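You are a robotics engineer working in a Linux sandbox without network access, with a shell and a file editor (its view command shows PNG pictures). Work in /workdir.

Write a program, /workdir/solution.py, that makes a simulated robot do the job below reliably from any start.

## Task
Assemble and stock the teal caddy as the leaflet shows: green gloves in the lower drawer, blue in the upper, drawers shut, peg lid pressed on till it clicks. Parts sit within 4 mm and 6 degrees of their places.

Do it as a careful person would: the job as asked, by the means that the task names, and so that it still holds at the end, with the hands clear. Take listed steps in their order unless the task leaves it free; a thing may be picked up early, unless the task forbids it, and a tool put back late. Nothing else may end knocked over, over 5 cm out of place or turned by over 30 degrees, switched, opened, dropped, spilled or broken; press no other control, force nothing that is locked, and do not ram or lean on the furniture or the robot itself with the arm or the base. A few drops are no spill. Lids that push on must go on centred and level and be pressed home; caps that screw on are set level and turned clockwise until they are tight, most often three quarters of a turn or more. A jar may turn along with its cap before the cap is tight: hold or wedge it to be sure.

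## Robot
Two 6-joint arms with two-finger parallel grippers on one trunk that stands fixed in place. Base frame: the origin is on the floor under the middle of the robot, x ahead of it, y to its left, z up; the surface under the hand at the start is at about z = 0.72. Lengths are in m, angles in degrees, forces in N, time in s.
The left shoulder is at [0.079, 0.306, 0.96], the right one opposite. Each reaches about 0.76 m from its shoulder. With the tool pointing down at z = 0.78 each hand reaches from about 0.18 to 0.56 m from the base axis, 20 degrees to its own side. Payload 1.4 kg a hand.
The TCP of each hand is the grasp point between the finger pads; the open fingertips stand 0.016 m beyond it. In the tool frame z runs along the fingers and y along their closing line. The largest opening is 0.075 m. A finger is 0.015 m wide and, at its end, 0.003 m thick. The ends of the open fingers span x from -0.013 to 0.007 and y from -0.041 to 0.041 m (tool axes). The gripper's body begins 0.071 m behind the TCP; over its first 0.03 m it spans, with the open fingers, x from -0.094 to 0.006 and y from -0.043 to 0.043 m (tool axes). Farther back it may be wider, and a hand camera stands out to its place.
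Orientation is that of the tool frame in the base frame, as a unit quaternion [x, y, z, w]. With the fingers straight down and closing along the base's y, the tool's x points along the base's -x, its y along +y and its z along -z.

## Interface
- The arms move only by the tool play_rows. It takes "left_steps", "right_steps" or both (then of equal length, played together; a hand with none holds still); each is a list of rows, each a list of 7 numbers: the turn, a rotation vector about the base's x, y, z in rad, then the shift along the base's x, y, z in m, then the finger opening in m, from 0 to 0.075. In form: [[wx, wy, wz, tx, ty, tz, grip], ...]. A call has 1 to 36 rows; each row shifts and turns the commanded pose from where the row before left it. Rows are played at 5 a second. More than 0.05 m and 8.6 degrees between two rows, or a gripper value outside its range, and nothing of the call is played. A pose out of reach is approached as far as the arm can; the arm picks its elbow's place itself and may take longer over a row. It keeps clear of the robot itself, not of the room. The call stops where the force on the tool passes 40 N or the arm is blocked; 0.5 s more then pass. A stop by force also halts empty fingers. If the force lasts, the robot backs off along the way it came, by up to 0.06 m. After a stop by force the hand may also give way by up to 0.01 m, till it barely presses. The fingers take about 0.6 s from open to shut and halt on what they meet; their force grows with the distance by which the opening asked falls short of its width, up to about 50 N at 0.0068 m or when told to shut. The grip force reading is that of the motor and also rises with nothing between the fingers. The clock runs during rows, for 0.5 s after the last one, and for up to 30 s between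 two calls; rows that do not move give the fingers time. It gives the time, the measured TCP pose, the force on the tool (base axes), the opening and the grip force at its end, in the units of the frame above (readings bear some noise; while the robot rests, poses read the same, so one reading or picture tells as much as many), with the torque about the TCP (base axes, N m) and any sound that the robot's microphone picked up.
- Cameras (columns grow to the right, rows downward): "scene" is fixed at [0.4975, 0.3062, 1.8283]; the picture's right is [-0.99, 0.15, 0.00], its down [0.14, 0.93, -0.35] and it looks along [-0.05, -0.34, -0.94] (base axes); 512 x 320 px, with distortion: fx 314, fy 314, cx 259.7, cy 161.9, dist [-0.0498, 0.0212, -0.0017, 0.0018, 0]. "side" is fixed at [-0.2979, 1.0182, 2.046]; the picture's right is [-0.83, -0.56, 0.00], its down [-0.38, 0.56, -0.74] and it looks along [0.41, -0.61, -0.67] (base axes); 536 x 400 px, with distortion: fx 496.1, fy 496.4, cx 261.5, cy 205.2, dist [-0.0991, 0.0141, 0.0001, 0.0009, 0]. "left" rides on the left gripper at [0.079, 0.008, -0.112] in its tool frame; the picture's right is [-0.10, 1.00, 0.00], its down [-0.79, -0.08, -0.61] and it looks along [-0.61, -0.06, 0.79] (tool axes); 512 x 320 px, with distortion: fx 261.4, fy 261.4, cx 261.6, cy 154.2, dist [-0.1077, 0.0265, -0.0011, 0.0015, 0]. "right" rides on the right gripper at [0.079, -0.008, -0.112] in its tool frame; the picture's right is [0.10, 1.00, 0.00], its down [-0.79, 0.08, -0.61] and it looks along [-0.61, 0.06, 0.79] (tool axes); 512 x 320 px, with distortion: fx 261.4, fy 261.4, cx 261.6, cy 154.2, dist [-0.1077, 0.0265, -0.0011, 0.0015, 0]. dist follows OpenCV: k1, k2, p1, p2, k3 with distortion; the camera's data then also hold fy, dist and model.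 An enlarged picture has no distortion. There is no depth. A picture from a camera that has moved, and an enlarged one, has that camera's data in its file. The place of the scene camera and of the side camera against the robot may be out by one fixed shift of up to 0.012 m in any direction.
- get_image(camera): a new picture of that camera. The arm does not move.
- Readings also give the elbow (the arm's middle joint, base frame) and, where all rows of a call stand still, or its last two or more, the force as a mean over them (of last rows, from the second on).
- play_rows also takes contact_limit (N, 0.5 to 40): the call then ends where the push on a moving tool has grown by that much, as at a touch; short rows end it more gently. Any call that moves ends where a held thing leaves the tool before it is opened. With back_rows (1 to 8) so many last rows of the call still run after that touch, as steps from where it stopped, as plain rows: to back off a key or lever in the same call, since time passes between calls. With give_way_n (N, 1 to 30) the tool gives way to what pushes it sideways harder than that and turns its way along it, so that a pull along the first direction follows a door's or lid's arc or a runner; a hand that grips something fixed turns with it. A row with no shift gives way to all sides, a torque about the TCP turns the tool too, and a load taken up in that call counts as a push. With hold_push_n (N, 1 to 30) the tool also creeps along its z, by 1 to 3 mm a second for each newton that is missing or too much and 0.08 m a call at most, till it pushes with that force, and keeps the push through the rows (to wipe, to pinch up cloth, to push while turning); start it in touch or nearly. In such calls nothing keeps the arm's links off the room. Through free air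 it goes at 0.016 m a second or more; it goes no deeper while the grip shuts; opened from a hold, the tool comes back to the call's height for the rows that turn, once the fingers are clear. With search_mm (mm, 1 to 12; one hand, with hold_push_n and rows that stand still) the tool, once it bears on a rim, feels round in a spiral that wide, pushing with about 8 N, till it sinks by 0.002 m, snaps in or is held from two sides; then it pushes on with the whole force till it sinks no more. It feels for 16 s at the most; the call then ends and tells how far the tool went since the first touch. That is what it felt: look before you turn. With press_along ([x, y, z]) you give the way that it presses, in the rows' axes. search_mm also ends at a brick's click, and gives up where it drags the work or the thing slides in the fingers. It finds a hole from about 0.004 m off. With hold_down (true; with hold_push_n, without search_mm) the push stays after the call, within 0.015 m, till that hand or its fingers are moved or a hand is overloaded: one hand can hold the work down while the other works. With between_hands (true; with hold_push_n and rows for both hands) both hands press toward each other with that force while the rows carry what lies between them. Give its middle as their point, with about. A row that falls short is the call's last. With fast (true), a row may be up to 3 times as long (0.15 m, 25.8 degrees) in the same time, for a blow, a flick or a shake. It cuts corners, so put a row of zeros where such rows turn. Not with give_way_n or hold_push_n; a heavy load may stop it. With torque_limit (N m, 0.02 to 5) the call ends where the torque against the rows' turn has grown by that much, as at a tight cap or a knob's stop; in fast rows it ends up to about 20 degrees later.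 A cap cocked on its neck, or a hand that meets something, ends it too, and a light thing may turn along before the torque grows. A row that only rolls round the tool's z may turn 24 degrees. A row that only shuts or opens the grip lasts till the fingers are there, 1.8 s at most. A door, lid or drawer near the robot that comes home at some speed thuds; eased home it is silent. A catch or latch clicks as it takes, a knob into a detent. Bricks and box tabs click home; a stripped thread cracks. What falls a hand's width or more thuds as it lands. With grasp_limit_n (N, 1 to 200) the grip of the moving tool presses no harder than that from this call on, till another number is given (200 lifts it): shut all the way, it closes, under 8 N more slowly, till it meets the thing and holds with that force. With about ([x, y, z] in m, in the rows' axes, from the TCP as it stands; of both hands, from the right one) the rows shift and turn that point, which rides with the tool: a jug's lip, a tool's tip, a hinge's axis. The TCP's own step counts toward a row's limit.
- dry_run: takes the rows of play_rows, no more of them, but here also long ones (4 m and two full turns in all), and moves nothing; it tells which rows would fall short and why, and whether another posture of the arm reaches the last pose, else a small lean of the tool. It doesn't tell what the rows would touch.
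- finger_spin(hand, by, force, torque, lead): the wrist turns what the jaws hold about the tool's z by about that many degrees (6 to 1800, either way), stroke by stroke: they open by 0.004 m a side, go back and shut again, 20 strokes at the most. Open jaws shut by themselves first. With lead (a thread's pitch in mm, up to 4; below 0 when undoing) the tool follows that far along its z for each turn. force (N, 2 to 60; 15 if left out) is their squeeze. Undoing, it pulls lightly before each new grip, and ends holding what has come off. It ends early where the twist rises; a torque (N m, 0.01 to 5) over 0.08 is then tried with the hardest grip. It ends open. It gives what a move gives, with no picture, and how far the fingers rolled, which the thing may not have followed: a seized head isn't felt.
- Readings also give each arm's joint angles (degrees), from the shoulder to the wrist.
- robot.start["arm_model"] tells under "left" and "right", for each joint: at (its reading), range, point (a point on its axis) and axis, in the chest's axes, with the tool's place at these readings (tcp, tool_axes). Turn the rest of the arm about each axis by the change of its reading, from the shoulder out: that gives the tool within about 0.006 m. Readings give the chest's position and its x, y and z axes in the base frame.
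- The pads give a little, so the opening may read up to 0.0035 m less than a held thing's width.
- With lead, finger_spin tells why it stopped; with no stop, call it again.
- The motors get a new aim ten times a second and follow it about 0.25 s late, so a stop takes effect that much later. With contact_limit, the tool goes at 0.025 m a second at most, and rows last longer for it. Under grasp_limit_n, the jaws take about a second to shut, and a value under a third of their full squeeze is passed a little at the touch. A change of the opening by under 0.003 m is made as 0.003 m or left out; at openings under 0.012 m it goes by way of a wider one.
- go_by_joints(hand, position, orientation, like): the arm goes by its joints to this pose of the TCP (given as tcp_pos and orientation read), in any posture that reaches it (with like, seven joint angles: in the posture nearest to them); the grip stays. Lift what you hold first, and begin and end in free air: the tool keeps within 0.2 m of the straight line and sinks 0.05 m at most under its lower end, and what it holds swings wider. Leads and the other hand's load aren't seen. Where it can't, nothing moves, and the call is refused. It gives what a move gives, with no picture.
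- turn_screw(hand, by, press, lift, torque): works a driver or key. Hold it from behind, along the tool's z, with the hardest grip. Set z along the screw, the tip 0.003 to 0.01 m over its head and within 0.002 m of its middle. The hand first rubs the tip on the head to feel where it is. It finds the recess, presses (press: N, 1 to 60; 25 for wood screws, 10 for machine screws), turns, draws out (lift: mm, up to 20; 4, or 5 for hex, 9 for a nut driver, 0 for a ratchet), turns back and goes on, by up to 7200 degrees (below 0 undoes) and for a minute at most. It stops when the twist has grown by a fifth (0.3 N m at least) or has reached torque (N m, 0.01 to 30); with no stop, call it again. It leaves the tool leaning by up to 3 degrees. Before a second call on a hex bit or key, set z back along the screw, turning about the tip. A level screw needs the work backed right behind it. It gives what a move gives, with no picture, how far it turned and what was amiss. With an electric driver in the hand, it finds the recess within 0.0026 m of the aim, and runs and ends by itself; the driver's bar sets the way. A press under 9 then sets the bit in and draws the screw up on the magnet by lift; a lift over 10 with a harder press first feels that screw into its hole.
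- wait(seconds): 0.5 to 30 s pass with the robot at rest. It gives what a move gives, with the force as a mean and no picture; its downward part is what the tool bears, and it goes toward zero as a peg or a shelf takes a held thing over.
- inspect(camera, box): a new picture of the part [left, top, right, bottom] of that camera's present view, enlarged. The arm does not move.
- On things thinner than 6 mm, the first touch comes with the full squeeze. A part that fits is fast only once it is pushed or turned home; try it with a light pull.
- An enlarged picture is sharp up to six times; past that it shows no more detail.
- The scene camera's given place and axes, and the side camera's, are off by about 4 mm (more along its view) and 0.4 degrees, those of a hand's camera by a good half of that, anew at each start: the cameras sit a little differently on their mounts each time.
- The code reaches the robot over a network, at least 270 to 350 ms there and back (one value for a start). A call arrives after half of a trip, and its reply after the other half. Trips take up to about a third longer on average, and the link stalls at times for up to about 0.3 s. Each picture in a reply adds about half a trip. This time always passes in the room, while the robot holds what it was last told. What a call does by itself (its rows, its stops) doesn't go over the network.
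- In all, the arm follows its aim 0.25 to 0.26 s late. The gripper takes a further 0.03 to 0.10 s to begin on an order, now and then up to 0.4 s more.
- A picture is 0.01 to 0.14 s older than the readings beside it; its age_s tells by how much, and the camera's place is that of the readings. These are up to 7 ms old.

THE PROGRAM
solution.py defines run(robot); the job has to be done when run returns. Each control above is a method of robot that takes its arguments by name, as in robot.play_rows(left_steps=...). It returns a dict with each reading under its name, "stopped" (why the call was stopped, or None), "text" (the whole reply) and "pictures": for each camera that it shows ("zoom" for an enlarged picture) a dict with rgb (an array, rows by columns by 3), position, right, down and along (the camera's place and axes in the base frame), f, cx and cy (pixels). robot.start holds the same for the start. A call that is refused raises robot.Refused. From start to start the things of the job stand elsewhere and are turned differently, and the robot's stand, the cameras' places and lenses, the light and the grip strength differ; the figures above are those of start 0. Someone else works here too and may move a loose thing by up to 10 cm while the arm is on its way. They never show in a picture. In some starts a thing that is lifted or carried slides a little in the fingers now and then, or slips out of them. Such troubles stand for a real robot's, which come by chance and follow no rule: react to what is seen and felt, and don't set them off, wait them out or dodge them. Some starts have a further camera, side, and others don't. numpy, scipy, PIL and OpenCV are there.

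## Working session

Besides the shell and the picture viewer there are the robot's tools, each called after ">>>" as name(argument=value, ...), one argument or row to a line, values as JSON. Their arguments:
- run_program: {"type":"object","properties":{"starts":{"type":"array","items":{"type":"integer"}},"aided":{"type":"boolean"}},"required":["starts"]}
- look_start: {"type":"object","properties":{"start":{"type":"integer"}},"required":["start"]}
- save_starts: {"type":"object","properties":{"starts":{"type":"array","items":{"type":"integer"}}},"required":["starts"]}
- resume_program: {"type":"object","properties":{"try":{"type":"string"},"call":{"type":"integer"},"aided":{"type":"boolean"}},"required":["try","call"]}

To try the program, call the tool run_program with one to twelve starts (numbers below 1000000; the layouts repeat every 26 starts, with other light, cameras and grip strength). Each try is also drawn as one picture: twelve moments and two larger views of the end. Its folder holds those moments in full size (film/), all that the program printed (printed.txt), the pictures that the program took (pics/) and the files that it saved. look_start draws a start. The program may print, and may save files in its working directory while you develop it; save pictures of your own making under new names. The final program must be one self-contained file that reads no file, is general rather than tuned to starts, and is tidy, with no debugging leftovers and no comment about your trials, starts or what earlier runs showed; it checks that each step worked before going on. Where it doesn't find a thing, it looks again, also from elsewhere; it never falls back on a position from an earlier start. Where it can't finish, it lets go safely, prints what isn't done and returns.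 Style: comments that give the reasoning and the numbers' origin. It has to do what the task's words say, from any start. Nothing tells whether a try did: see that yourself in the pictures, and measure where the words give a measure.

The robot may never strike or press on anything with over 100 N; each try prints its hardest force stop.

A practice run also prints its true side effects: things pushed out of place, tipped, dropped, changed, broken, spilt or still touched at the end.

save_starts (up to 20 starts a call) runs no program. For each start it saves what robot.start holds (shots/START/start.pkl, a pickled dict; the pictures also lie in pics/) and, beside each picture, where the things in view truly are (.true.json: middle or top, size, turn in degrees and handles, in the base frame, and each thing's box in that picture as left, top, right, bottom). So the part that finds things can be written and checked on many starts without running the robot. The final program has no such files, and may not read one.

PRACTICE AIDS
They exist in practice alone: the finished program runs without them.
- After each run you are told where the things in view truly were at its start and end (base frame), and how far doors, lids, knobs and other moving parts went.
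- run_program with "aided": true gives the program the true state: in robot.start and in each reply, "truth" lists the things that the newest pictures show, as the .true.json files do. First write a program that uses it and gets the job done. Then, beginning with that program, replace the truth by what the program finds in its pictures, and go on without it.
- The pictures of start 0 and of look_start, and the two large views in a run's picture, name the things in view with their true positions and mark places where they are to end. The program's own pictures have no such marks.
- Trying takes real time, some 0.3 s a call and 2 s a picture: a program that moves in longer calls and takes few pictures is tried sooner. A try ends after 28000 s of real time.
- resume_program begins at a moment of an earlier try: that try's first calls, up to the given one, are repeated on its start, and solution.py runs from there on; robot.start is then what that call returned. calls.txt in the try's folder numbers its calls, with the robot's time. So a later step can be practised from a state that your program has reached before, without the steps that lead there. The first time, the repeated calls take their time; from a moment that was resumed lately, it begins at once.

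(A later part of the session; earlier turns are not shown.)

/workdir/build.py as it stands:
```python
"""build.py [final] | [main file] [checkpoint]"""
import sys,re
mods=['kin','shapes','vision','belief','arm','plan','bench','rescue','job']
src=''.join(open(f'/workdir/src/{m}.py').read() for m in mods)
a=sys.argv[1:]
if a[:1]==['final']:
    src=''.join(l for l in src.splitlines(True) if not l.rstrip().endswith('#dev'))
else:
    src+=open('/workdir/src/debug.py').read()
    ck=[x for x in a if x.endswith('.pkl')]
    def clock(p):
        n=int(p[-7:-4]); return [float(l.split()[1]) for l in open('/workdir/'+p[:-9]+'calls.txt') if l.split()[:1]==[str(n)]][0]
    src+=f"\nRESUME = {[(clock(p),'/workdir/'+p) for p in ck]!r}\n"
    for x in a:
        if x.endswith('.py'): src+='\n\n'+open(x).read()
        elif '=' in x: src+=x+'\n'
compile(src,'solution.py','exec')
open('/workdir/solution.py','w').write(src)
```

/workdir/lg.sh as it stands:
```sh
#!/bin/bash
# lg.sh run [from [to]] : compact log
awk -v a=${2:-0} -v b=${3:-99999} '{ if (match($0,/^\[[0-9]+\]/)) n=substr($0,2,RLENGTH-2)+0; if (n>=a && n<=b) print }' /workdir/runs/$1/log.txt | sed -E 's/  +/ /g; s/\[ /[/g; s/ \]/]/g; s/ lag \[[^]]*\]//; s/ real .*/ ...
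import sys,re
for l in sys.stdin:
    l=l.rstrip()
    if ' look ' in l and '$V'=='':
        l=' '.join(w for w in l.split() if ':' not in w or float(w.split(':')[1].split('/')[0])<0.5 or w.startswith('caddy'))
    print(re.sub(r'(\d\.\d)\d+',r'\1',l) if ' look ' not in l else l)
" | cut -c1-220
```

```bash
cd /workdir; ./lg.sh 038_start246 | grep -v 'route top\|checkpoint' | cut -c1-200 | head -120
```

```text
[37] r tcp [498.6 -201.5 836.0] F [1.6, -0.3, -1.0] op 0.0
[38] r tcp [498.4 -201.5 836.0] F [0.0, 0.6, -0.7] op 20.0
[39] r tcp [201.2 -453.8 962.0] F [-0.6, 1.4, -0.2] op 20.0
[45] lost blue 0.7 1.2
[45] lost lid 0.6 2.5
[45] found blue 0.7 [372.5 230.9] 0.0
[45] found lid 0.6 [567.1 -306.2] 0.0
[45] left lid 0.5 4.5
[45] left lid 0.4 3.2
[45] left long 0.5 3.2
[45] left long 0.4 3.0
[45] left long 0.4 2.9
[45] left long 0.4 2.9
[45] left long 0.4 2.6
[45] left long 0.5 3.2
[45] left long 0.4 3.0
[45] left long 0.4 2.9
[45] left long 0.4 2.9
[45] left long 0.4 2.6
[52] r tcp [464.8 -336.2 927.8] F [-1.0, 0.5, -1.4] op 20.0
[53] look right caddy:0.82/153 drawer:0.35/10 lid:0.48/60
[54] fallen long
[55] r tcp [411.7 -188.9 857.3] F [-0.3, 0.1, -1.3] op 20.0
[56] look right caddy:0.81/193
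[57] fallen long 0.9:[552. -234. 742.]/94 0.9:[552. -234. 742.]/94 0.9:[552. -234. 742.]/94 0.9:[552. -234. 742.]/94 0.9:[552. -234. 742.]/94 0.9:[552. -234. 742.]/94 0.8:[553. -234. 741.]/91 0.9:[552
[57] located long 0.9 [552.3 -233.7 742.0] tilt 85.8 [([558, -236, 742], 0.0, 86)]
[57] finals 1.2r 1.1r 1.0r 1.0r 0.9r 0.8r 0.8r 0.7r 0.6r 0.5r 0.5r 0.4r 0.4r 0.4r 0.3r 0.2r 0.1r 0.0r -0.2r -0.4r
[57] picks 0.5r58 0.5r58 0.5r58 0.5r58 0.5r58 0.5r58 0.5r58 0.5r58 0.5r58 0.5r58 0.4r58 0.4r58 0.4r58 0.4r58 0.4r58 0.4r58 0.4r58 0.4r58 0.4r58 0.4r58 0.4r58 0.4r58 0.4r58 0.4r58 0.4r58 0.4r58 0.4r58 
[57] regrasp right relay [8.5 0.4 29.] 58.0 then [-77.0 0. 19.0] 4.0 at [338.4 -40.7 964.5] [-0.0 0.6 -0.8] [0.0 -0.7 -0.7]
[58] r tcp [551.3 -230.4 786.1] F [-0.8, -0.7, 0.6] op 75.1
[59] look right caddy:0.77/101
[60] r tcp [556.2 -233.0 763.5] F [-2.6, 0.3, 0.6] op 75.1
[61] look right caddy:0.78/89
[62] r tcp [561.3 -233.4 744.6] F [-7.0, -0.7, 1.3] op 75.1
[63] r tcp [562.4 -233.6 744.8] F [-0.1, 0.8, 1.5] op 75.1
[64] r tcp [562.3 -233.7 744.6] F [3.6, 1.5, 2.8] op 74.9
[65] r tcp [562.5 -233.7 743.9] F [-1.9, 1.3, 3.4] op 75.1
[66] r tcp [563.4 -227.4 745.1] F [-0.5, 1.7, 3.1] op 57.1
[67] r tcp [560.8 -227.8 793.2] F [-3.3, -0.8, -1.8] op 57.1
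[68] reconsider lid 0.2 0.7
[68] look right caddy:0.76/89
[68] finals 1.2r 1.2r 1.1r 1.0r 0.9r 0.9r 0.8r 0.8r 0.6r 0.6r 0.5r 0.5r 0.5r 0.4r 0.4r 0.3r 0.2r 0.1r -0.0r -0.1r
[68] regrasp right relay [10.0 3.4 29.0] 58.0 then [-12.2 0. 25.4] 4.0 at [328.4 -23.1 942.9] [-0.0 0.7 -0.7] [0.2 -0.6 -0.7]
[69] r tcp [329.5 -22.9 941.2] F [0.8, 0.6, -0.7] op 57.1
[70] look right caddy:0.80/64
[71] l tcp [326.8 108.6 999.9] F [0.3, 0.8, -0.5] op 21.8
[72] l tcp [282.3 36.6 1017.3] F [0.5, -0.5, 0.0] op 21.8
[74] look left caddy:0.78/66
[75] l tcp [297.3 8.1 981.0] F [-0.5, 0.5, 0.1] op 21.8
[77] look left caddy:0.76/66
[78] l tcp [302.8 -6.3 962.3] F [1.7, -0.1, 1.3] op 21.8
[80] look left caddy:0.78/65
[81] l tcp [309.5 -19.3 949.2] F [-0.2, 0.9, 0.7] op 21.8
[82] l tcp [309.8 -19.6 949.7] F [0.3, 0.1, -0.8] op 3.1
[83] r tcp [329.2 -22.0 942.1] F [1.3, -0.2, -0.3] op 75.1
[84] r tcp [335.4 -85.4 1005.9] F [-1.3, -0.1, -2.5] op 75.1
[85] r tcp [197.0 -451.1 961.4] F [0.7, -0.3, -0.2] op 75.1
[85] finals 1.2r 1.1r 1.0r 1.0r 0.9r 0.8r 0.8r 0.6r 0.6r 0.5r 0.5r 0.5r 0.4r 0.4r 0.3r 0.3r 0.2r 0.1r -0.0r -0.2r
[85] regrasp left [11.6 0. 33.3] 4.0 then [-5. -0. 3.] 4.0 at [358.4 7.7 997.4] [0.3 -0.9 -0.1] [0.2 0.9 -0.0]
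[86] l tcp [351.8 -5.7 979.2] F [-1.6, 0.7, -0.1] op 3.1
[87] l tcp [355.8 6.4 996.5] F [0.6, -0.4, 0.0] op 3.1
[88] look left caddy:0.86/176
[89] r tcp [336.1 -114.3 992.1] F [0.3, -1.4, -0.2] op 22.3
[91] look right caddy:0.86/384
[92] r tcp [351.8 -72.3 996.8] F [-1.1, 0.0, -0.4] op 22.3
[94] look right caddy:0.83/393
[95] r tcp [356.3 -48.8 993.3] F [-0.1, -0.2, 1.4] op 22.3
[97] look right caddy:0.83/388
[98] r tcp [361.7 -28.0 992.6] F [-1.2, -0.8, 0.7] op 22.3
[99] r tcp [361.8 -28.1 993.0] F [-0.7, -0.4, 0.4] op 3.1
[100] l tcp [354.7 2.6 997.9] F [-1.0, 0.0, -0.1] op 22.1
[101] l tcp [327.1 88.8 1009.6] F [2.2, 0.3, -0.7] op 22.1
[102] l tcp [199.1 449.1 963.4] F [0.0, -0.2, -0.4] op 22.1
[102] plan the long divider right 1.2 turn 0.0 last 0.0 at [-5.2 0. 54.0] azimuth 0 tilt 60
[103] r tcp [200.2 -449.9 965.0] F [0.0, 0.1, 1.1] op 3.1
[104] l tcp [489.2 45.7 968.9] F [-0.1, -0.1, 0.1] op 22.1
[105] look left caddy:0.77/170
[105] watch 0.5 0.4 [488.1 46.7 967.5]
[106] r tcp [558.0 -81.2 852.0] F [-0.1, 0.4, 0.8] op 3.1
[108] look right caddy:0.87/402
[108] at [-12.6 1.9 73.4 0.0 0.3 -0.2] in hand [-0.0 0.0 -1.6 -0.0 0.2 0.0] off [-5 4 0] tilt 0
[109] r tcp [561.9 -71.9 838.2] F [-7.2, -0.6, -0.4] op 3.1
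[111] look right caddy:0.88/410
[111] at [-3.5 -2.1 60.4 -0.3 1.0 -0.1] in hand [-0.4 0.0 -1.7 -0.1 -0.0 -0.0] off [-5 4 0] tilt 1
[112] r tcp [559.0 -72.7 835.0] F [7.0, -0.3, 0.6] op 3.1
[114] look right caddy:0.88/383
[114] at [-4.5 2.7 55.0 0.3 1.2 -0.1] in hand [-0.3 0.0 -1.6 -0.1 0.0 -0.0] off [-5 4 0] tilt 2
[115] r tcp [561.7 -73.6 841.1] F [-4.8, 0.1, 0.4] op 3.1
[117] look right caddy:0.84/420
[117] at [-4.8 -1.4 62.9 -0.2 1.7 0.1] in hand [-0.4 0.0 -1.5 -0.1 0.0 -0.0] off [-5 4 0] tilt 2
[118] r tcp [559.0 -72.6 837.0] F [0.4, 0.7, 0.1] op 3.1
[120] look right caddy:0.88/410
[120] at [-4.0 1.7 58.6 0.2 1.4 -0.0] in hand [-0.6 0.0 -1.6 -0.1 -0.0 -0.0] off [-5 3 0] tilt 2
[121] r tcp [560.4 -67.9 832.7] F [-5.9, -0.5, -0.2] op 3.1
[122] r tcp [560.1 -68.8 818.3] F [-5.5, -2.0, 1.6] op 3.1
[124] look right caddy:0.86/449
[124] at [0.4 -0. 39.4 0.0 1.0 -0.6] in hand [-0.7 0.0 -0.7 -0.1 0.3 -0.0] off [-5 4 0] tilt 1
[125] r tcp [560.8 -70.0 780.7] F [1.0, 0.3, 0.4] op 3.1
[127] look right caddy:0.87/414
[127] at [0.7 -0.0 1.5 -0.0 -0.4 -0.3] in hand [-0.7 0.0 -0.9 -0.1 0.2 -0.0] off [-5 3 0] tilt 0
[128] r tcp [560.6 -69.4 780.4] F [0.1, 0.0, 0.1] op 13.0
[129] r tcp [560.1 -70.1 815.5] F [-0.6, -0.3, -0.2] op 13.0
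[131] look right caddy:0.87/513 green:0.47/9
[131] check the long divider [0.3 -0.2 0.8 -0.1 -0.0 -0.1] 0.9/59 off [-4 3 0] tilt 0
[131] DONE the long divider in attempt 2 [([565, -68, 757], -90.0, 0)]
[132] l tcp [201.7 450.2 964.9] F [0.2, 0.4, 0.6] op 22.1
[133] r tcp [201.0 -450.4 959.1] F [1.1, 0.7, 0.8] op 13.0
```

View /workdir/runs/038_start246/film.png

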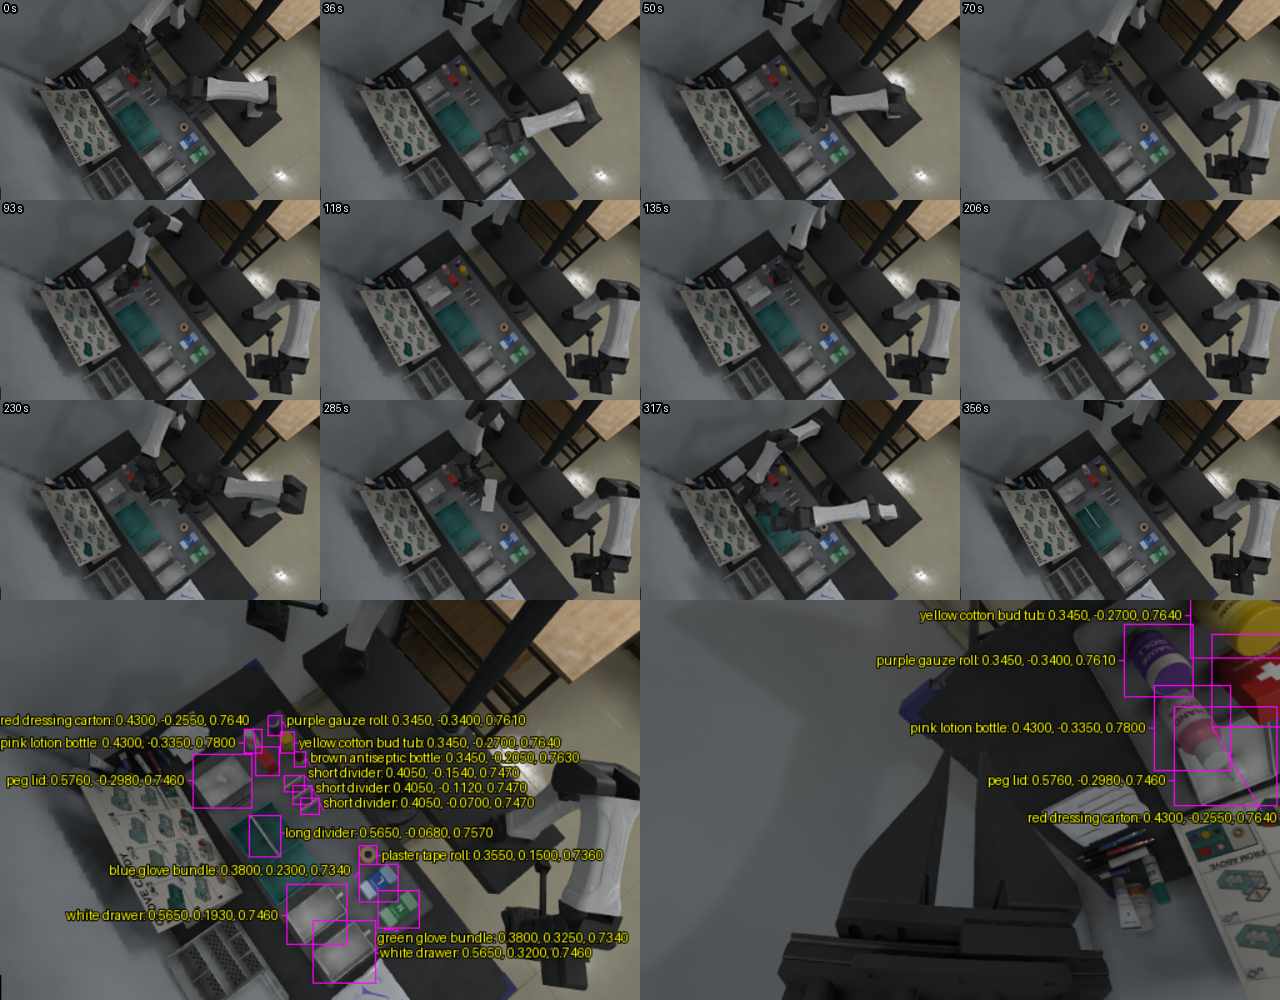

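```bash
cd /workdir && grep checkpoint runs/038_start246/log.txt | cut -c1-90; python3 build.py t/drop2.py 'KINDS=[1,2,3,1,2,3,4,8,14,12,13,10,11]'
```

```text
[51] checkpoint fallen real 121 s, cpu 9 s {'play_rows': array([ 3.  ,  7.24, 26.  ]), 'in
[54] checkpoint fallen real 133 s, cpu 11 s {'play_rows': array([ 4.  , 13.86, 44.  ]), 'i
[57] checkpoint fallen real 144 s, cpu 12 s {'play_rows': array([ 5.  , 20.96, 67.  ]), 'i
[57] checkpoint regrasp real 173 s, cpu 42 s {'play_rows': array([ 5.  , 20.96, 67.  ]), '
[68] checkpoint regrasp real 252 s, cpu 60 s {'play_rows': array([ 13.  ,  78.07, 112.  ])
[85] checkpoint regrasp real 390 s, cpu 80 s {'play_rows': array([ 23. , 183.3, 234. ]), '
[131] checkpoint end real 657 s, cpu 94 s {'play_rows': array([ 45.  , 387.82, 512.  ]), '
```

>>> run_program(
  starts=[247,248,249,250,251,252,253,254],
  aided=true,
)

```text
start 247: the program ran to its end; ended at 212 s after 93 calls; force stops 0; side effects: none; picture: runs/039_start247/film.png
truly, at the start (base frame, m): long divider middle [0.62, -0.36, 0.753], turned 0.0 degrees; short divider middle [0.455, -0.22, 0.747], turned -90.0 degrees; short divider middle [0.455, -0.262, 0.747], turned -90.0 degrees; short divider middle [0.455, -0.304, 0.747], turned -90.0 degrees; white drawer middle [0.615, 0.17, 0.746], turned -90.0 degrees; white drawer middle [0.615, 0.043, 0.746], turned -90.0 degrees; green glove bundle middle [0.43, 0.175, 0.734], turned -90.0 degrees; blue glove bundle middle [0.43, 0.08, 0.734], turned -90.0 degrees; plaster tape roll middle [0.405, 0.0, 0.736], turned -90.0 degrees; pink lotion bottle middle [0.48, -0.485, 0.78], turned -90.0 degrees; red dressing carton middle [0.48, -0.405, 0.764], turned -90.0 degrees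; brown antiseptic bottle middle [0.395, -0.355, 0.763], turned -90.0 degrees; yellow cotton bud tub middle [0.395, -0.42, 0.764], turned -90.0 degrees; purple gauze roll middle [0.395, -0.49, 0.761], turned -90.0 degrees; peg lid middle [0.625, -0.46, 0.746], turned -90.0 degrees; grey parts tray middle [0.53, -0.155, 0.729], turned -90.0 degrees
truly, at the end (base frame, m): long divider middle [0.62, -0.36, 0.753], turned 0.0 degrees; short divider middle [0.455, -0.22, 0.747], turned -90.0 degrees; short divider middle [0.455, -0.262, 0.747], turned -90.0 degrees; short divider middle [0.455, -0.304, 0.747], turned -90.0 degrees; white drawer middle [0.615, 0.17, 0.746], turned -90.0 degrees; white drawer middle [0.615, 0.043, 0.746], turned -90.0 degrees; green glove bundle middle [0.43, 0.175, 0.734], turned -90.0 degrees; blue glove bundle middle [0.43, 0.08, 0.734], turned -90.0 degrees; plaster tape roll middle [0.405, 0.0, 0.736], turned -90.0 degrees; pink lotion bottle middle [0.48, -0.485, 0.78], turned -90.0 degrees; red dressing carton middle [0.652, -0.256, 0.768], turned -90.0 degrees; brown antiseptic bottle middle [0.395, -0.355, 0.763], turned -90.0 degrees; yellow cotton bud tub middle [0.395, -0.42, 0.764], turned -90.0 degrees; purple gauze roll middle [0.395, -0.49, 0.761], turned -90.0 degrees; peg lid middle [0.625, -0.46, 0.746], turned -90.0 degrees
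[39] DROPPED the red carton [([456, -369, 764], -91.0, 0)]
[91] DONE the red carton in attempt 2 [([652, -256, 768], -90.0, 0)]

start 248: the program ran to its end; ended at 238 s after 105 calls; force stops 0; side effects: none; picture: runs/039_start248/film.png
truly, at the start (base frame, m): long divider middle [0.57, -0.21, 0.753], turned 0.0 degrees; short divider middle [0.405, -0.07, 0.747], turned -90.0 degrees; short divider middle [0.405, -0.112, 0.747], turned -90.0 degrees; short divider middle [0.405, -0.154, 0.747], turned -90.0 degrees; white drawer middle [0.565, 0.32, 0.746], turned -90.0 degrees; white drawer middle [0.565, 0.193, 0.746], turned -90.0 degrees; green glove bundle middle [0.38, 0.325, 0.734], turned -90.0 degrees; blue glove bundle middle [0.38, 0.23, 0.734], turned -90.0 degrees; plaster tape roll middle [0.355, 0.15, 0.736], turned -90.0 degrees; pink lotion bottle middle [0.43, -0.335, 0.78], turned -90.0 degrees; red dressing carton middle [0.43, -0.255, 0.764], turned -90.0 degrees; brown antiseptic bottle middle [0.345, -0.205, 0.763], turned -90.0 degrees; yellow cotton bud tub middle [0.345, -0.27, 0.764], turned -90.0 degrees; purple gauze roll middle [0.345, -0.34, 0.761], turned -90.0 degrees; peg lid middle [0.575, -0.31, 0.746], turned -90.0 degrees; grey parts tray middle [0.48, -0.005, 0.729], turned -90.0 degrees
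truly, at the end (base frame, m): long divider middle [0.57, -0.21, 0.753], turned 0.0 degrees; short divider middle [0.405, -0.07, 0.747], turned -90.0 degrees; short divider middle [0.405, -0.112, 0.747], turned -90.0 degrees; short divider middle [0.405, -0.154, 0.747], turned -90.0 degrees; white drawer middle [0.565, 0.32, 0.746], turned -90.0 degrees; white drawer middle [0.565, 0.193, 0.746], turned -90.0 degrees; green glove bundle middle [0.38, 0.325, 0.734], turned -90.0 degrees; blue glove bundle middle [0.38, 0.23, 0.734], turned -90.0 degrees; plaster tape roll middle [0.355, 0.15, 0.736], turned -90.0 degrees; pink lotion bottle middle [0.616, -0.038, 0.784], turned -90.0 degrees; red dressing carton middle [0.43, -0.255, 0.764], turned -90.0 degrees; brown antiseptic bottle middle [0.345, -0.205, 0.763], turned -90.0 degrees; yellow cotton bud tub middle [0.345, -0.27, 0.764], turned -90.0 degrees; purple gauze roll middle [0.345, -0.34, 0.761], turned -90.0 degrees; peg lid middle [0.575, -0.31, 0.746], turned -90.0 degrees
[54] DROPPED the pink bottle [([443, -342, 780], -90.0, 0)]
[103] DONE the pink bottle in attempt 2 [([616, -38, 784], -90.0, 0)]

start 249: the program ran to its end; ended at 638 s after 239 calls; force stops 0; side effects: none; picture: runs/039_start249/film.png
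truly, at the start (base frame, m): long divider middle [0.62, -0.26, 0.753], turned 0.0 degrees; short divider middle [0.455, -0.12, 0.747], turned -90.0 degrees; short divider middle [0.455, -0.162, 0.747], turned -90.0 degrees; short divider middle [0.455, -0.204, 0.747], turned -90.0 degrees; white drawer middle [0.615, 0.27, 0.746], turned -90.0 degrees; white drawer middle [0.615, 0.143, 0.746], turned -90.0 degrees; green glove bundle middle [0.43, 0.275, 0.734], turned -90.0 degrees; blue glove bundle middle [0.43, 0.18, 0.734], turned -90.0 degrees; plaster tape roll middle [0.405, 0.1, 0.736], turned -90.0 degrees; pink lotion bottle middle [0.48, -0.385, 0.78], turned -90.0 degrees; red dressing carton middle [0.48, -0.305, 0.764], turned -90.0 degrees; brown antiseptic bottle middle [0.395, -0.255, 0.763], turned -90.0 degrees; yellow cotton bud tub middle [0.395, -0.32, 0.764], turned -90.0 degrees; purple gauze roll middle [0.395, -0.39, 0.761], turned -90.0 degrees; peg lid middle [0.625, -0.36, 0.746], turned -90.0 degrees; grey parts tray middle [0.53, -0.055, 0.729], turned -90.0 degrees
truly, at the end (base frame, m): long divider middle [0.589, -0.104, 0.757], turned 91.0 degrees; short divider middle [0.455, -0.119, 0.747], turned -90.0 degrees; short divider middle [0.447, -0.133, 0.744], turned -90.0 degrees; short divider middle [0.455, -0.204, 0.747], turned -90.0 degrees; white drawer middle [0.615, 0.27, 0.746], turned -90.0 degrees; white drawer middle [0.615, 0.143, 0.746], turned -90.0 degrees; green glove bundle middle [0.43, 0.275, 0.734], turned -90.0 degrees; blue glove bundle middle [0.43, 0.18, 0.734], turned -90.0 degrees; plaster tape roll middle [0.405, 0.1, 0.736], turned -90.0 degrees; pink lotion bottle middle [0.48, -0.385,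 0.78], turned -90.0 degrees; red dressing carton middle [0.48, -0.305, 0.764], turned -90.0 degrees; brown antiseptic bottle middle [0.395, -0.255, 0.763], turned -90.0 degrees; yellow cotton bud tub middle [0.395, -0.32, 0.764], turned -90.0 degrees; purple gauze roll middle [0.395, -0.39, 0.761], turned -90.0 degrees; peg lid middle [0.625, -0.36, 0.746], turned -90.0 degrees
[108] DROPPED the front left divider [([455, -119, 747], -90.0, 3), ([447, -133, 745], -90.0, 29), ([455, -204, 747], -90.0, 0)]
[132] TROUBLE neither hand can take the short as it lies
[155] TROUBLE neither hand can take the short as it lies
[179] TROUBLE the fingers shut to 0.0 mm on the short
[214] TROUBLE the fingers shut to 12.9 mm on the short
[238] TROUBLE the fingers shut to 0.0 mm on the short

start 250: the program ran to its end; ended at 227 s after 103 calls; force stops 0; side effects: none; picture: runs/039_start250/film.png
truly, at the start (base frame, m): long divider middle [0.62, -0.21, 0.753], turned 0.0 degrees; short divider middle [0.455, -0.07, 0.747], turned -90.0 degrees; short divider middle [0.455, -0.112, 0.747], turned -90.0 degrees; short divider middle [0.455, -0.154, 0.747], turned -90.0 degrees; white drawer middle [0.615, 0.32, 0.746], turned -90.0 degrees; white drawer middle [0.615, 0.193, 0.746], turned -90.0 degrees; green glove bundle middle [0.43, 0.325, 0.734], turned -90.0 degrees; blue glove bundle middle [0.43, 0.23, 0.734], turned -90.0 degrees; plaster tape roll middle [0.405, 0.15, 0.736], turned -90.0 degrees; pink lotion bottle middle [0.48, -0.335, 0.78], turned -90.0 degrees; red dressing carton middle [0.48, -0.255, 0.764], turned -90.0 degrees; brown antiseptic bottle middle [0.395, -0.205, 0.763], turned -90.0 degrees; yellow cotton bud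 tub middle [0.395, -0.27, 0.764], turned -90.0 degrees; purple gauze roll middle [0.395, -0.34, 0.761], turned -90.0 degrees; peg lid middle [0.625, -0.31, 0.746], turned -90.0 degrees; grey parts tray middle [0.53, -0.005, 0.729], turned -90.0 degrees
truly, at the end (base frame, m): long divider middle [0.62, -0.21, 0.753], turned 0.0 degrees; short divider middle [0.455, -0.07, 0.747], turned -90.0 degrees; short divider middle [0.455, -0.112, 0.747], turned -90.0 degrees; short divider middle [0.455, -0.154, 0.747], turned -90.0 degrees; white drawer middle [0.615, 0.32, 0.746], turned -90.0 degrees; white drawer middle [0.615, 0.193, 0.746], turned -90.0 degrees; green glove bundle middle [0.43, 0.325, 0.734], turned -90.0 degrees; blue glove bundle middle [0.43, 0.23, 0.734], turned -90.0 degrees; plaster tape roll middle [0.405, 0.15, 0.736], turned -90.0 degrees; pink lotion bottle middle [0.48, -0.335, 0.78], turned -90.0 degrees; red dressing carton middle [0.48, -0.255, 0.764], turned -90.0 degrees; brown antiseptic bottle middle [0.395, -0.205, 0.763], turned -90.0 degrees; yellow cotton bud tub middle [0.545, -0.077, 0.768], turned -88.0 degrees; purple gauze roll middle [0.395, -0.34, 0.761], turned -90.0 degrees; peg lid middle [0.625, -0.31, 0.746], turned -90.0 degrees
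[49] DROPPED the yellow tub [([409, -290, 764], -90.0, 0)]
[101] DONE the yellow tub in attempt 2 [([545, -77, 768], -88.0, 0)]

start 251: the program ran to its end; ended at 486 s after 150 calls; force stops 0; side effects: none; picture: runs/039_start251/film.png
truly, at the start (base frame, m): long divider middle [0.67, -0.31, 0.753], turned 0.0 degrees; short divider middle [0.505, -0.17, 0.747], turned -90.0 degrees; short divider middle [0.505, -0.212, 0.747], turned -90.0 degrees; short divider middle [0.505, -0.254, 0.747], turned -90.0 degrees; white drawer middle [0.665, 0.22, 0.746], turned -90.0 degrees; white drawer middle [0.665, 0.093, 0.746], turned -90.0 degrees; green glove bundle middle [0.48, 0.225, 0.734], turned -90.0 degrees; blue glove bundle middle [0.48, 0.13, 0.734], turned -90.0 degrees; plaster tape roll middle [0.455, 0.05, 0.736], turned -90.0 degrees; pink lotion bottle middle [0.53, -0.435, 0.78], turned -90.0 degrees; red dressing carton middle [0.53, -0.355, 0.764], turned -90.0 degrees; brown antiseptic bottle middle [0.445, -0.305, 0.763], turned -90.0 degrees; yellow cotton bud tub middle [0.445, -0.37, 0.764], turned -90.0 degrees; purple gauze roll middle [0.445, -0.44, 0.761], turned -90.0 degrees; peg lid middle [0.675, -0.41, 0.746], turned -90.0 degrees
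truly, at the end (base frame, m): long divider middle [0.67, -0.31, 0.753], turned 0.0 degrees; short divider middle [0.505, -0.17, 0.747], turned -90.0 degrees; short divider middle [0.505, -0.212, 0.747], turned -90.0 degrees; short divider middle [0.505, -0.254, 0.747], turned -90.0 degrees; white drawer middle [0.665, 0.22, 0.746], turned -90.0 degrees; white drawer middle [0.665, 0.093, 0.746], turned -90.0 degrees; green glove bundle middle [0.48, 0.225, 0.734], turned -90.0 degrees; blue glove bundle middle [0.48, 0.13, 0.734], turned -90.0 degrees; plaster tape roll middle [0.455, 0.05, 0.736], turned -90.0 degrees; pink lotion bottle middle [0.53, -0.435, 0.78], turned -90.0 degrees; red dressing carton middle [0.53, -0.355, 0.764], turned -90.0 degrees; brown antiseptic bottle middle [0.597, -0.101, 0.767], turned -104.0 degrees; yellow cotton bud tub middle [0.445, -0.37, 0.764], turned -90.0 degrees; purple gauze roll middle [0.445, -0.44, 0.761], turned -90.0 degrees; peg lid middle [0.675, -0.41, 0.746], turned -90.0 degrees
[48] DROPPED the brown bottle [([452, -268, 738], -17.0, 90)]
[77] TROUBLE neither hand can take the brown as it lies
[83] TROUBLE neither hand can take the brown as it lies
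[148] DONE the brown bottle in attempt 4 [([597, -101, 767], -104.0, 0)]

start 252: the program ran to its end; ended at 220 s after 95 calls; force stops 0; side effects: none; picture: runs/039_start252/film.png
truly, at the start (base frame, m): long divider middle [0.57, -0.26, 0.753], turned 0.0 degrees; short divider middle [0.405, -0.12, 0.747], turned -90.0 degrees; short divider middle [0.405, -0.162, 0.747], turned -90.0 degrees; short divider middle [0.405, -0.204, 0.747], turned -90.0 degrees; white drawer middle [0.565, 0.27, 0.746], turned -90.0 degrees; white drawer middle [0.565, 0.143, 0.746], turned -90.0 degrees; green glove bundle middle [0.38, 0.275, 0.734], turned -90.0 degrees; blue glove bundle middle [0.38, 0.18, 0.734], turned -90.0 degrees; plaster tape roll middle [0.355, 0.1, 0.736], turned -90.0 degrees; pink lotion bottle middle [0.43, -0.385, 0.78], turned -90.0 degrees; red dressing carton middle [0.43, -0.305, 0.764], turned -90.0 degrees; brown antiseptic bottle middle [0.345, -0.255, 0.763], turned -90.0 degrees; yellow cotton bud tub middle [0.345, -0.32, 0.764], turned -90.0 degrees; purple gauze roll middle [0.345, -0.39, 0.761], turned -90.0 degrees; peg lid middle [0.575, -0.36, 0.746], turned -90.0 degrees; grey parts tray middle [0.48, -0.055, 0.729], turned -90.0 degrees
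truly, at the end (base frame, m): long divider middle [0.57, -0.26, 0.753], turned 0.0 degrees; short divider middle [0.405, -0.12, 0.747], turned -90.0 degrees; short divider middle [0.405, -0.162, 0.747], turned -90.0 degrees; short divider middle [0.405, -0.204, 0.747], turned -90.0 degrees; white drawer middle [0.565, 0.27, 0.746], turned -90.0 degrees; white drawer middle [0.565, 0.143, 0.746], turned -90.0 degrees; green glove bundle middle [0.38, 0.275, 0.734], turned -90.0 degrees; blue glove bundle middle [0.38, 0.18, 0.734], turned -90.0 degrees; plaster tape roll middle [0.355, 0.1, 0.736], turned -90.0 degrees; pink lotion bottle middle [0.43, -0.385, 0.78], turned -90.0 degrees; red dressing carton middle [0.43, -0.305, 0.764], turned -90.0 degrees; brown antiseptic bottle middle [0.345, -0.255, 0.763], turned -90.0 degrees; yellow cotton bud tub middle [0.345, -0.32, 0.764], turned -90.0 degrees; purple gauze roll middle [0.545, -0.15, 0.765], turned -92.0 degrees; peg lid middle [0.575, -0.36, 0.746], turned -90.0 degrees
[49] DROPPED the purple gauze roll [([388, -424, 763], -91.0, 8)]
[93] DONE the purple gauze roll in attempt 2 [([545, -150, 765], -92.0, 0)]

start 253: the program ran to its end; ended at 403 s after 136 calls; force stops 0; side effects: none; picture: runs/039_start253/film.png
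truly, at the start (base frame, m): long divider middle [0.67, -0.31, 0.753], turned 0.0 degrees; short divider middle [0.505, -0.17, 0.747], turned -90.0 degrees; short divider middle [0.505, -0.212, 0.747], turned -90.0 degrees; short divider middle [0.505, -0.254, 0.747], turned -90.0 degrees; white drawer middle [0.665, 0.22, 0.746], turned -90.0 degrees; white drawer middle [0.665, 0.093, 0.746], turned -90.0 degrees; green glove bundle middle [0.48, 0.225, 0.734], turned -90.0 degrees; blue glove bundle middle [0.48, 0.13, 0.734], turned -90.0 degrees; plaster tape roll middle [0.455, 0.05, 0.736], turned -90.0 degrees; pink lotion bottle middle [0.53, -0.435, 0.78], turned -90.0 degrees; red dressing carton middle [0.53, -0.355, 0.764], turned -90.0 degrees; brown antiseptic bottle middle [0.445, -0.305, 0.763], turned -90.0 degrees; yellow cotton bud tub middle [0.445, -0.37, 0.764], turned -90.0 degrees; purple gauze roll middle [0.445, -0.44, 0.761], turned -90.0 degrees; peg lid middle [0.675, -0.41, 0.746], turned -90.0 degrees; grey parts tray middle [0.58, -0.105, 0.729], turned -90.0 degrees
truly, at the end (base frame, m): long divider middle [0.67, -0.31, 0.753], turned 0.0 degrees; short divider middle [0.505, -0.17, 0.747], turned -90.0 degrees; short divider middle [0.505, -0.212, 0.747], turned -90.0 degrees; short divider middle [0.505, -0.254, 0.747], turned -90.0 degrees; white drawer middle [0.665, 0.22, 0.746], turned -90.0 degrees; white drawer middle [0.665, 0.093, 0.746], turned -90.0 degrees; green glove bundle middle [0.48, 0.225, 0.734], turned -90.0 degrees; blue glove bundle middle [0.48, 0.13, 0.734], turned -90.0 degrees; plaster tape roll middle [0.455, 0.05, 0.736], turned -90.0 degrees; pink lotion bottle middle [0.672, -0.113, 0.784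], turned 3.0 degrees; red dressing carton middle [0.527, -0.35, 0.764], turned -89.0 degrees; brown antiseptic bottle middle [0.445, -0.305, 0.763], turned -90.0 degrees; yellow cotton bud tub middle [0.445, -0.37, 0.764], turned -90.0 degrees; purple gauze roll middle [0.445, -0.44, 0.761], turned -90.0 degrees; peg lid middle [0.675, -0.41, 0.746], turned -90.0 degrees
[47] DROPPED the pink bottle [([569, -385, 743], -30.0, 90)]
[134] DONE the pink bottle in attempt 2 [([672, -113, 784], 3.0, 0)]

start 254: the program ran to its end; ended at 401 s after 169 calls; force stops 0; side effects: none; picture: runs/039_start254/film.png
truly, at the start (base frame, m): long divider middle [0.62, -0.21, 0.753], turned 0.0 degrees; short divider middle [0.455, -0.07, 0.747], turned -90.0 degrees; short divider middle [0.455, -0.112, 0.747], turned -90.0 degrees; short divider middle [0.455, -0.154, 0.747], turned -90.0 degrees; white drawer middle [0.615, 0.32, 0.746], turned -90.0 degrees; white drawer middle [0.615, 0.193, 0.746], turned -90.0 degrees; green glove bundle middle [0.43, 0.325, 0.734], turned -90.0 degrees; blue glove bundle middle [0.43, 0.23, 0.734], turned -90.0 degrees; plaster tape roll middle [0.405, 0.15, 0.736], turned -90.0 degrees; pink lotion bottle middle [0.48, -0.335, 0.78], turned -90.0 degrees; red dressing carton middle [0.48, -0.255, 0.764], turned -90.0 degrees; brown antiseptic bottle middle [0.395, -0.205, 0.763], turned -90.0 degrees; yellow cotton bud tub middle [0.395, -0.27, 0.764], turned -90.0 degrees; purple gauze roll middle [0.395, -0.34, 0.761], turned -90.0 degrees; peg lid middle [0.625, -0.31, 0.746], turned -90.0 degrees; grey parts tray middle [0.53, -0.005, 0.729], turned -90.0 degrees
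truly, at the end (base frame, m): long divider middle [0.583, -0.081, 0.757], turned 89.0 degrees; short divider middle [0.546, -0.108, 0.751], turned -91.0 degrees; short divider middle [0.455, -0.112, 0.747], turned -90.0 degrees; short divider middle [0.455, -0.154, 0.747], turned -90.0 degrees; white drawer middle [0.615, 0.32, 0.746], turned -90.0 degrees; white drawer middle [0.615, 0.193, 0.746], turned -90.0 degrees; green glove bundle middle [0.43, 0.325, 0.734], turned -90.0 degrees; blue glove bundle middle [0.43, 0.23, 0.734], turned -90.0 degrees; plaster tape roll middle [0.405, 0.15, 0.736], turned -90.0 degrees; pink lotion bottle middle [0.48, -0.335, 0.78], turned -90.0 degrees; red dressing carton middle [0.48, -0.255, 0.764], turned -90.0 degrees; brown antiseptic bottle middle [0.395, -0.205, 0.763], turned -90.0 degrees; yellow cotton bud tub middle [0.395, -0.27, 0.764], turned -90.0 degrees; purple gauze roll middle [0.395, -0.34, 0.761], turned -90.0 degrees; peg lid middle [0.625, -0.31, 0.746], turned -90.0 degrees
[116] DROPPED the front right divider [([470, -78, 747], -90.0, 4), ([455, -112, 747], -90.0, 0), ([455, -154, 747], -90.0, 0)]
[167] DONE the front right divider in attempt 2 [([546, -108, 751], -91.0, 0), ([455, -112, 747], -90.0, 0), ([455, -154, 747], -90.0, 0)]
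```

```bash
cd /workdir; f() { ./lg.sh $1 $2 $3 | grep -v 'route top\|checkpoint\| tcp \|left short\|left brown\|finals' | cut -c1-210; }; f 039_start249 108; echo; f 039_start251 48 110
```

```text
[108] DROPPED the front left divider [([455, -119, 747], -90.0, 3), ([447, -133, 745], -90.0, 29), ([455, -204, 747], -90.0, 0)]
[117] lost short 0.7 2.0
[117] found short 0.7 [611.7 -247.4] 0.0
[117] found short 0.7 [454.4 -121.0] 0.0
[125] look right caddy:0.87/183
[126] fallen short 0.0:[610. -251. 750.]/14
[128] look right caddy:0.87/115
[129] fallen short 0.4:[595. -505. 751.]/116 0.4:[608. -502. 755.]/117 0.3:[603. -503. 758.]/103 0.3:[605. -506. 756.]/101 0.3:[601. -507. 755.]/108 0.3:[598. -504. 752.]/129 0.4:[608. -502. 756.]/117 0.3:[605.
[131] look right caddy:0.94/79
[132] fallen short 0.3:[598. -363. 772.]/37 0.4:[599. -360. 783.]/39 0.4:[599. -361. 783.]/38 0.3:[594. -362. 771.]/29 0.3:[597. -364. 769.]/30 0.3:[603. -364. 774.]/44 0.3:[597. -360. 783.]/46 0.3:[606. -363. 
[132] located short 0.8 [613.5 -255.4 715.0] tilt 8.9 [([455, -119, 747], -90.0, 3), ([447, -133, 745], -90.0, 29), ([455, -204, 747], -90.0, 0)]
[132] picks direct
[132] TROUBLE neither hand can take the short as it lies
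[140] found short 0.7 [608.2 -247.0] 0.0
[148] look right caddy:0.86/171
[149] fallen short 0.0:[609. -252. 748.]/13
[151] look right caddy:0.84/117
[152] fallen short 0.3:[609. -504. 753.]/129 0.3:[611. -503. 745.]/129 0.3:[604. -504. 753.]/132 0.3:[621. -509. 749.]/107 0.3:[611. -507. 755.]/129 0.3:[612. -502. 753.]/134 0.3:[607. -504. 755.]/130 0.3:[617.
[154] look right caddy:0.91/63
[155] fallen short 0.3:[609. -506. 744.]/130 0.3:[603. -508. 746.]/146 0.3:[594. -502. 758.]/113 0.2:[606. -507. 749.]/140 0.2:[594. -509. 752.]/135 0.3:[604. -507. 744.]/138 0.3:[602. -508. 744.]/141 0.3:[591.
[155] located short 0.8 [611.7 -254.9 720.0] tilt 35.3 [([455, -119, 747], -90.0, 3), ([447, -133, 745], -90.0, 29), ([455, -204, 747], -90.0, 0)]
[155] picks direct
[155] TROUBLE neither hand can take the short as it lies
[163] found short 0.7 [608.1 -247.0] 0.0
[171] look right caddy:0.86/171
[172] fallen short 0.5:[607. -250. 752.]/14
[172] located short 0.5 [606.8 -250.3 752.2] tilt 14.1 [([455, -119, 747], -90.0, 3), ([447, -133, 745], -90.0, 29), ([455, -204, 747], -90.0, 0)]
[172] picks 1.2r4 1.2r4 1.2r4 1.2r4 1.2r4 1.2r4 1.2r4 1.2r4 1.2r4 1.2r4 1.2r4 1.2r4 1.2r4 1.2r4 1.2r4 1.2r4 1.2r4 1.2r4 1.2r4 1.2r4 1.2r4 1.2r4 1.2r4 1.2r4 1.2r4 1.2r4 1.2r4 1.2r4 1.2r4 1.2r4 direct 1.2 1.2 1.2
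[174] reconsider short 0.2 0.6
[174] look right caddy:0.91/167
[177] reconsider short 0.4 0.5
[177] look right caddy:0.91/159 short:0.40/23
[179] TROUBLE the fingers shut to 0.0 mm on the short
[187] found short 0.7 [609.4 -246.4] -1.2
[195] look right caddy:0.86/182
[196] fallen short 0.0:[609. -249. 750.]/9
[198] look right caddy:0.91/71
[199] fallen short 0.0:[610. -496. 740.]/40 0.0:[618. -499. 738.]/56 0.0:[618. -500. 738.]/54 0.0:[618. -498. 737.]/48 0.0:[618. -500. 737.]/52 0.0:[609. -499. 738.]/53 0.0:[617. -496. 741.]/43 0.0:[618. -499. 
[202] look right caddy:0.77/83 short:0.33/12
[203] fallen short 0.0:[769. -164. 1153.]/111 0.0:[773. -170. 1156.]/132 0.0:[767. -160. 1153.]/117 0.0:[769. -166. 1154.]/121 0.0:[763. -160. 1154.]/119 0.0:[766. -159. 1153.]/118 0.0:[766. -158. 1154.]/114 0.
[205] look right caddy:0.91/123
[206] fallen short 0.0:[793. -209. 1151.]/127 0.0:[788. -204. 1153.]/133 0.0:[792. -208. 1152.]/135 0.0:[794. -208. 1155.]/130 0.0:[790. -206. 1152.]/138 0.0:[792. -205. 1157.]/136 0.0:[791. -207. 1154.]/131 0.
[206] located short 0.5 [607.7 -249.0 728.1] tilt 5.2 [([455, -119, 747], -90.0, 3), ([447, -133, 745], -90.0, 29), ([455, -204, 747], -90.0, 0)]
[206] picks 1.1r4 direct
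[206] regrasp right [-31.0 0. 48.9] 4.0 then [-5. -0. 4.] 4.0 at [438.9 54.7 950.1] [0.6 0.6 -0.4] [0.3 -0.9 -0.2]
[208] reconsider short 0.2 0.7
[208] look right caddy:0.89/164
[211] look right caddy:0.92/142
[214] TROUBLE the fingers shut to 12.9 mm on the short
[222] found short 0.7 [609.2 -246.4] 0.0
[230] look right caddy:0.87/183
[231] fallen short 0.5:[608. -250. 752.]/14
[231] located short 0.5 [607.9 -250.4 752.4] tilt 14.3 [([455, -119, 747], -90.0, 4), ([447, -133, 744], -90.0, 29), ([455, -204, 747], -90.0, 0)]
[231] picks 1.2r4 1.2r4 1.2r4 1.2r4 1.2r4 1.2r4 1.2r4 1.2r4 1.2r4 1.2r4 1.2r4 1.2r4 1.2r4 1.2r4 1.2r4 1.2r4 1.2r4 1.2r4 1.2r4 1.2r4 1.2r4 1.2r4 1.2r4 1.2r4 1.2r4 1.2r4 1.2r4 1.2r4 1.2r4 1.2r4 direct 1.2 1.2 1.2
[233] look right caddy:0.87/148 short:0.26/19
[235] reconsider short 0.2 0.5
[235] look right caddy:0.88/152 short:0.25/26
[238] TROUBLE the fingers shut to 0.0 mm on the short

[48] DROPPED the brown bottle [([452, -268, 738], -17.0, 90)]
[55] lost blue 0.6 1.0
[55] lost drawer 0.7 1.1
[55] found blue 0.6 [470.2 131.1] -0.3
[55] found drawer 0.7 [666.1 93.7] -0.2
[61] look right caddy:0.78/102
[62] fallen brown
[66] look left caddy:0.91/118 lid:0.31/30
[67] fallen brown 0.8:[443. -266. 739.]/90 0.8:[443. -266. 739.]/90 0.8:[443. -266. 739.]/90 0.8:[443. -266. 739.]/90 0.8:[443. -266. 739.]/90 0.8:[443. -266. 739.]/90 0.8:[443. -266. 739.]/90 0.8:[443. -266. 7
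[67] located brown 0.8 [442.6 -266.0 739.3] tilt 89.7 [([452, -268, 738], -17.0, 90)]
[67] picks 0.9r29 0.9r29 0.9r29 0.7r29 0.7r29 0.7r29 0.6r29 0.6r29 0.6r29 0.5r29 0.5r29 direct
[67] regrasp right relay [-8. -5.5 22.2] 28.7 then [2.2 -2.3 10.7] 28.7 at [389.8 -55.6 949.0] [-0.1 0.7 -0.6] [0.7 -0.2 -0.5]
[71] look right caddy:0.83/83
[73] look right caddy:0.84/69
[77] look right caddy:0.88/107
[77] TROUBLE neither hand can take the brown as it lies
[83] lost blue 0.6 1.0
[83] lost drawer 0.6 1.1
[83] found blue 0.6 [471.2 131.9] 0.0
[83] found drawer 0.6 [667.5 94.5] -0.2
[83] TROUBLE neither hand can take the brown as it lies
[88] lost blue 0.6 0.0
[88] lost drawer 0.6 0.0
[88] found blue 0.6 [471.2 131.9] -0.0
[88] found drawer 0.6 [667.5 94.4] -0.2
[88] regrasp right relay [-8.9 -6.1 22.1] 28.7 then [0.5 -1.5 8.4] 28.7 at [377.4 -83.9 894.] [-0.2 0.6 -0.7] [0.7 -0.1 -0.6]
[90] look right caddy:0.83/20
[93] look left caddy:0.79/55
[96] look left caddy:0.76/66
[99] look left caddy:0.85/91
[104] regrasp left [0.9 -2.7 8.6] 28.7 then [0. 0. 74.] 19.0 at [397.4 26.0 940.7] [0.1 -0.9 -0.2] [-0.0 0.8 -0.4]
[106] look left
[109] look right caddy:0.82/94
```

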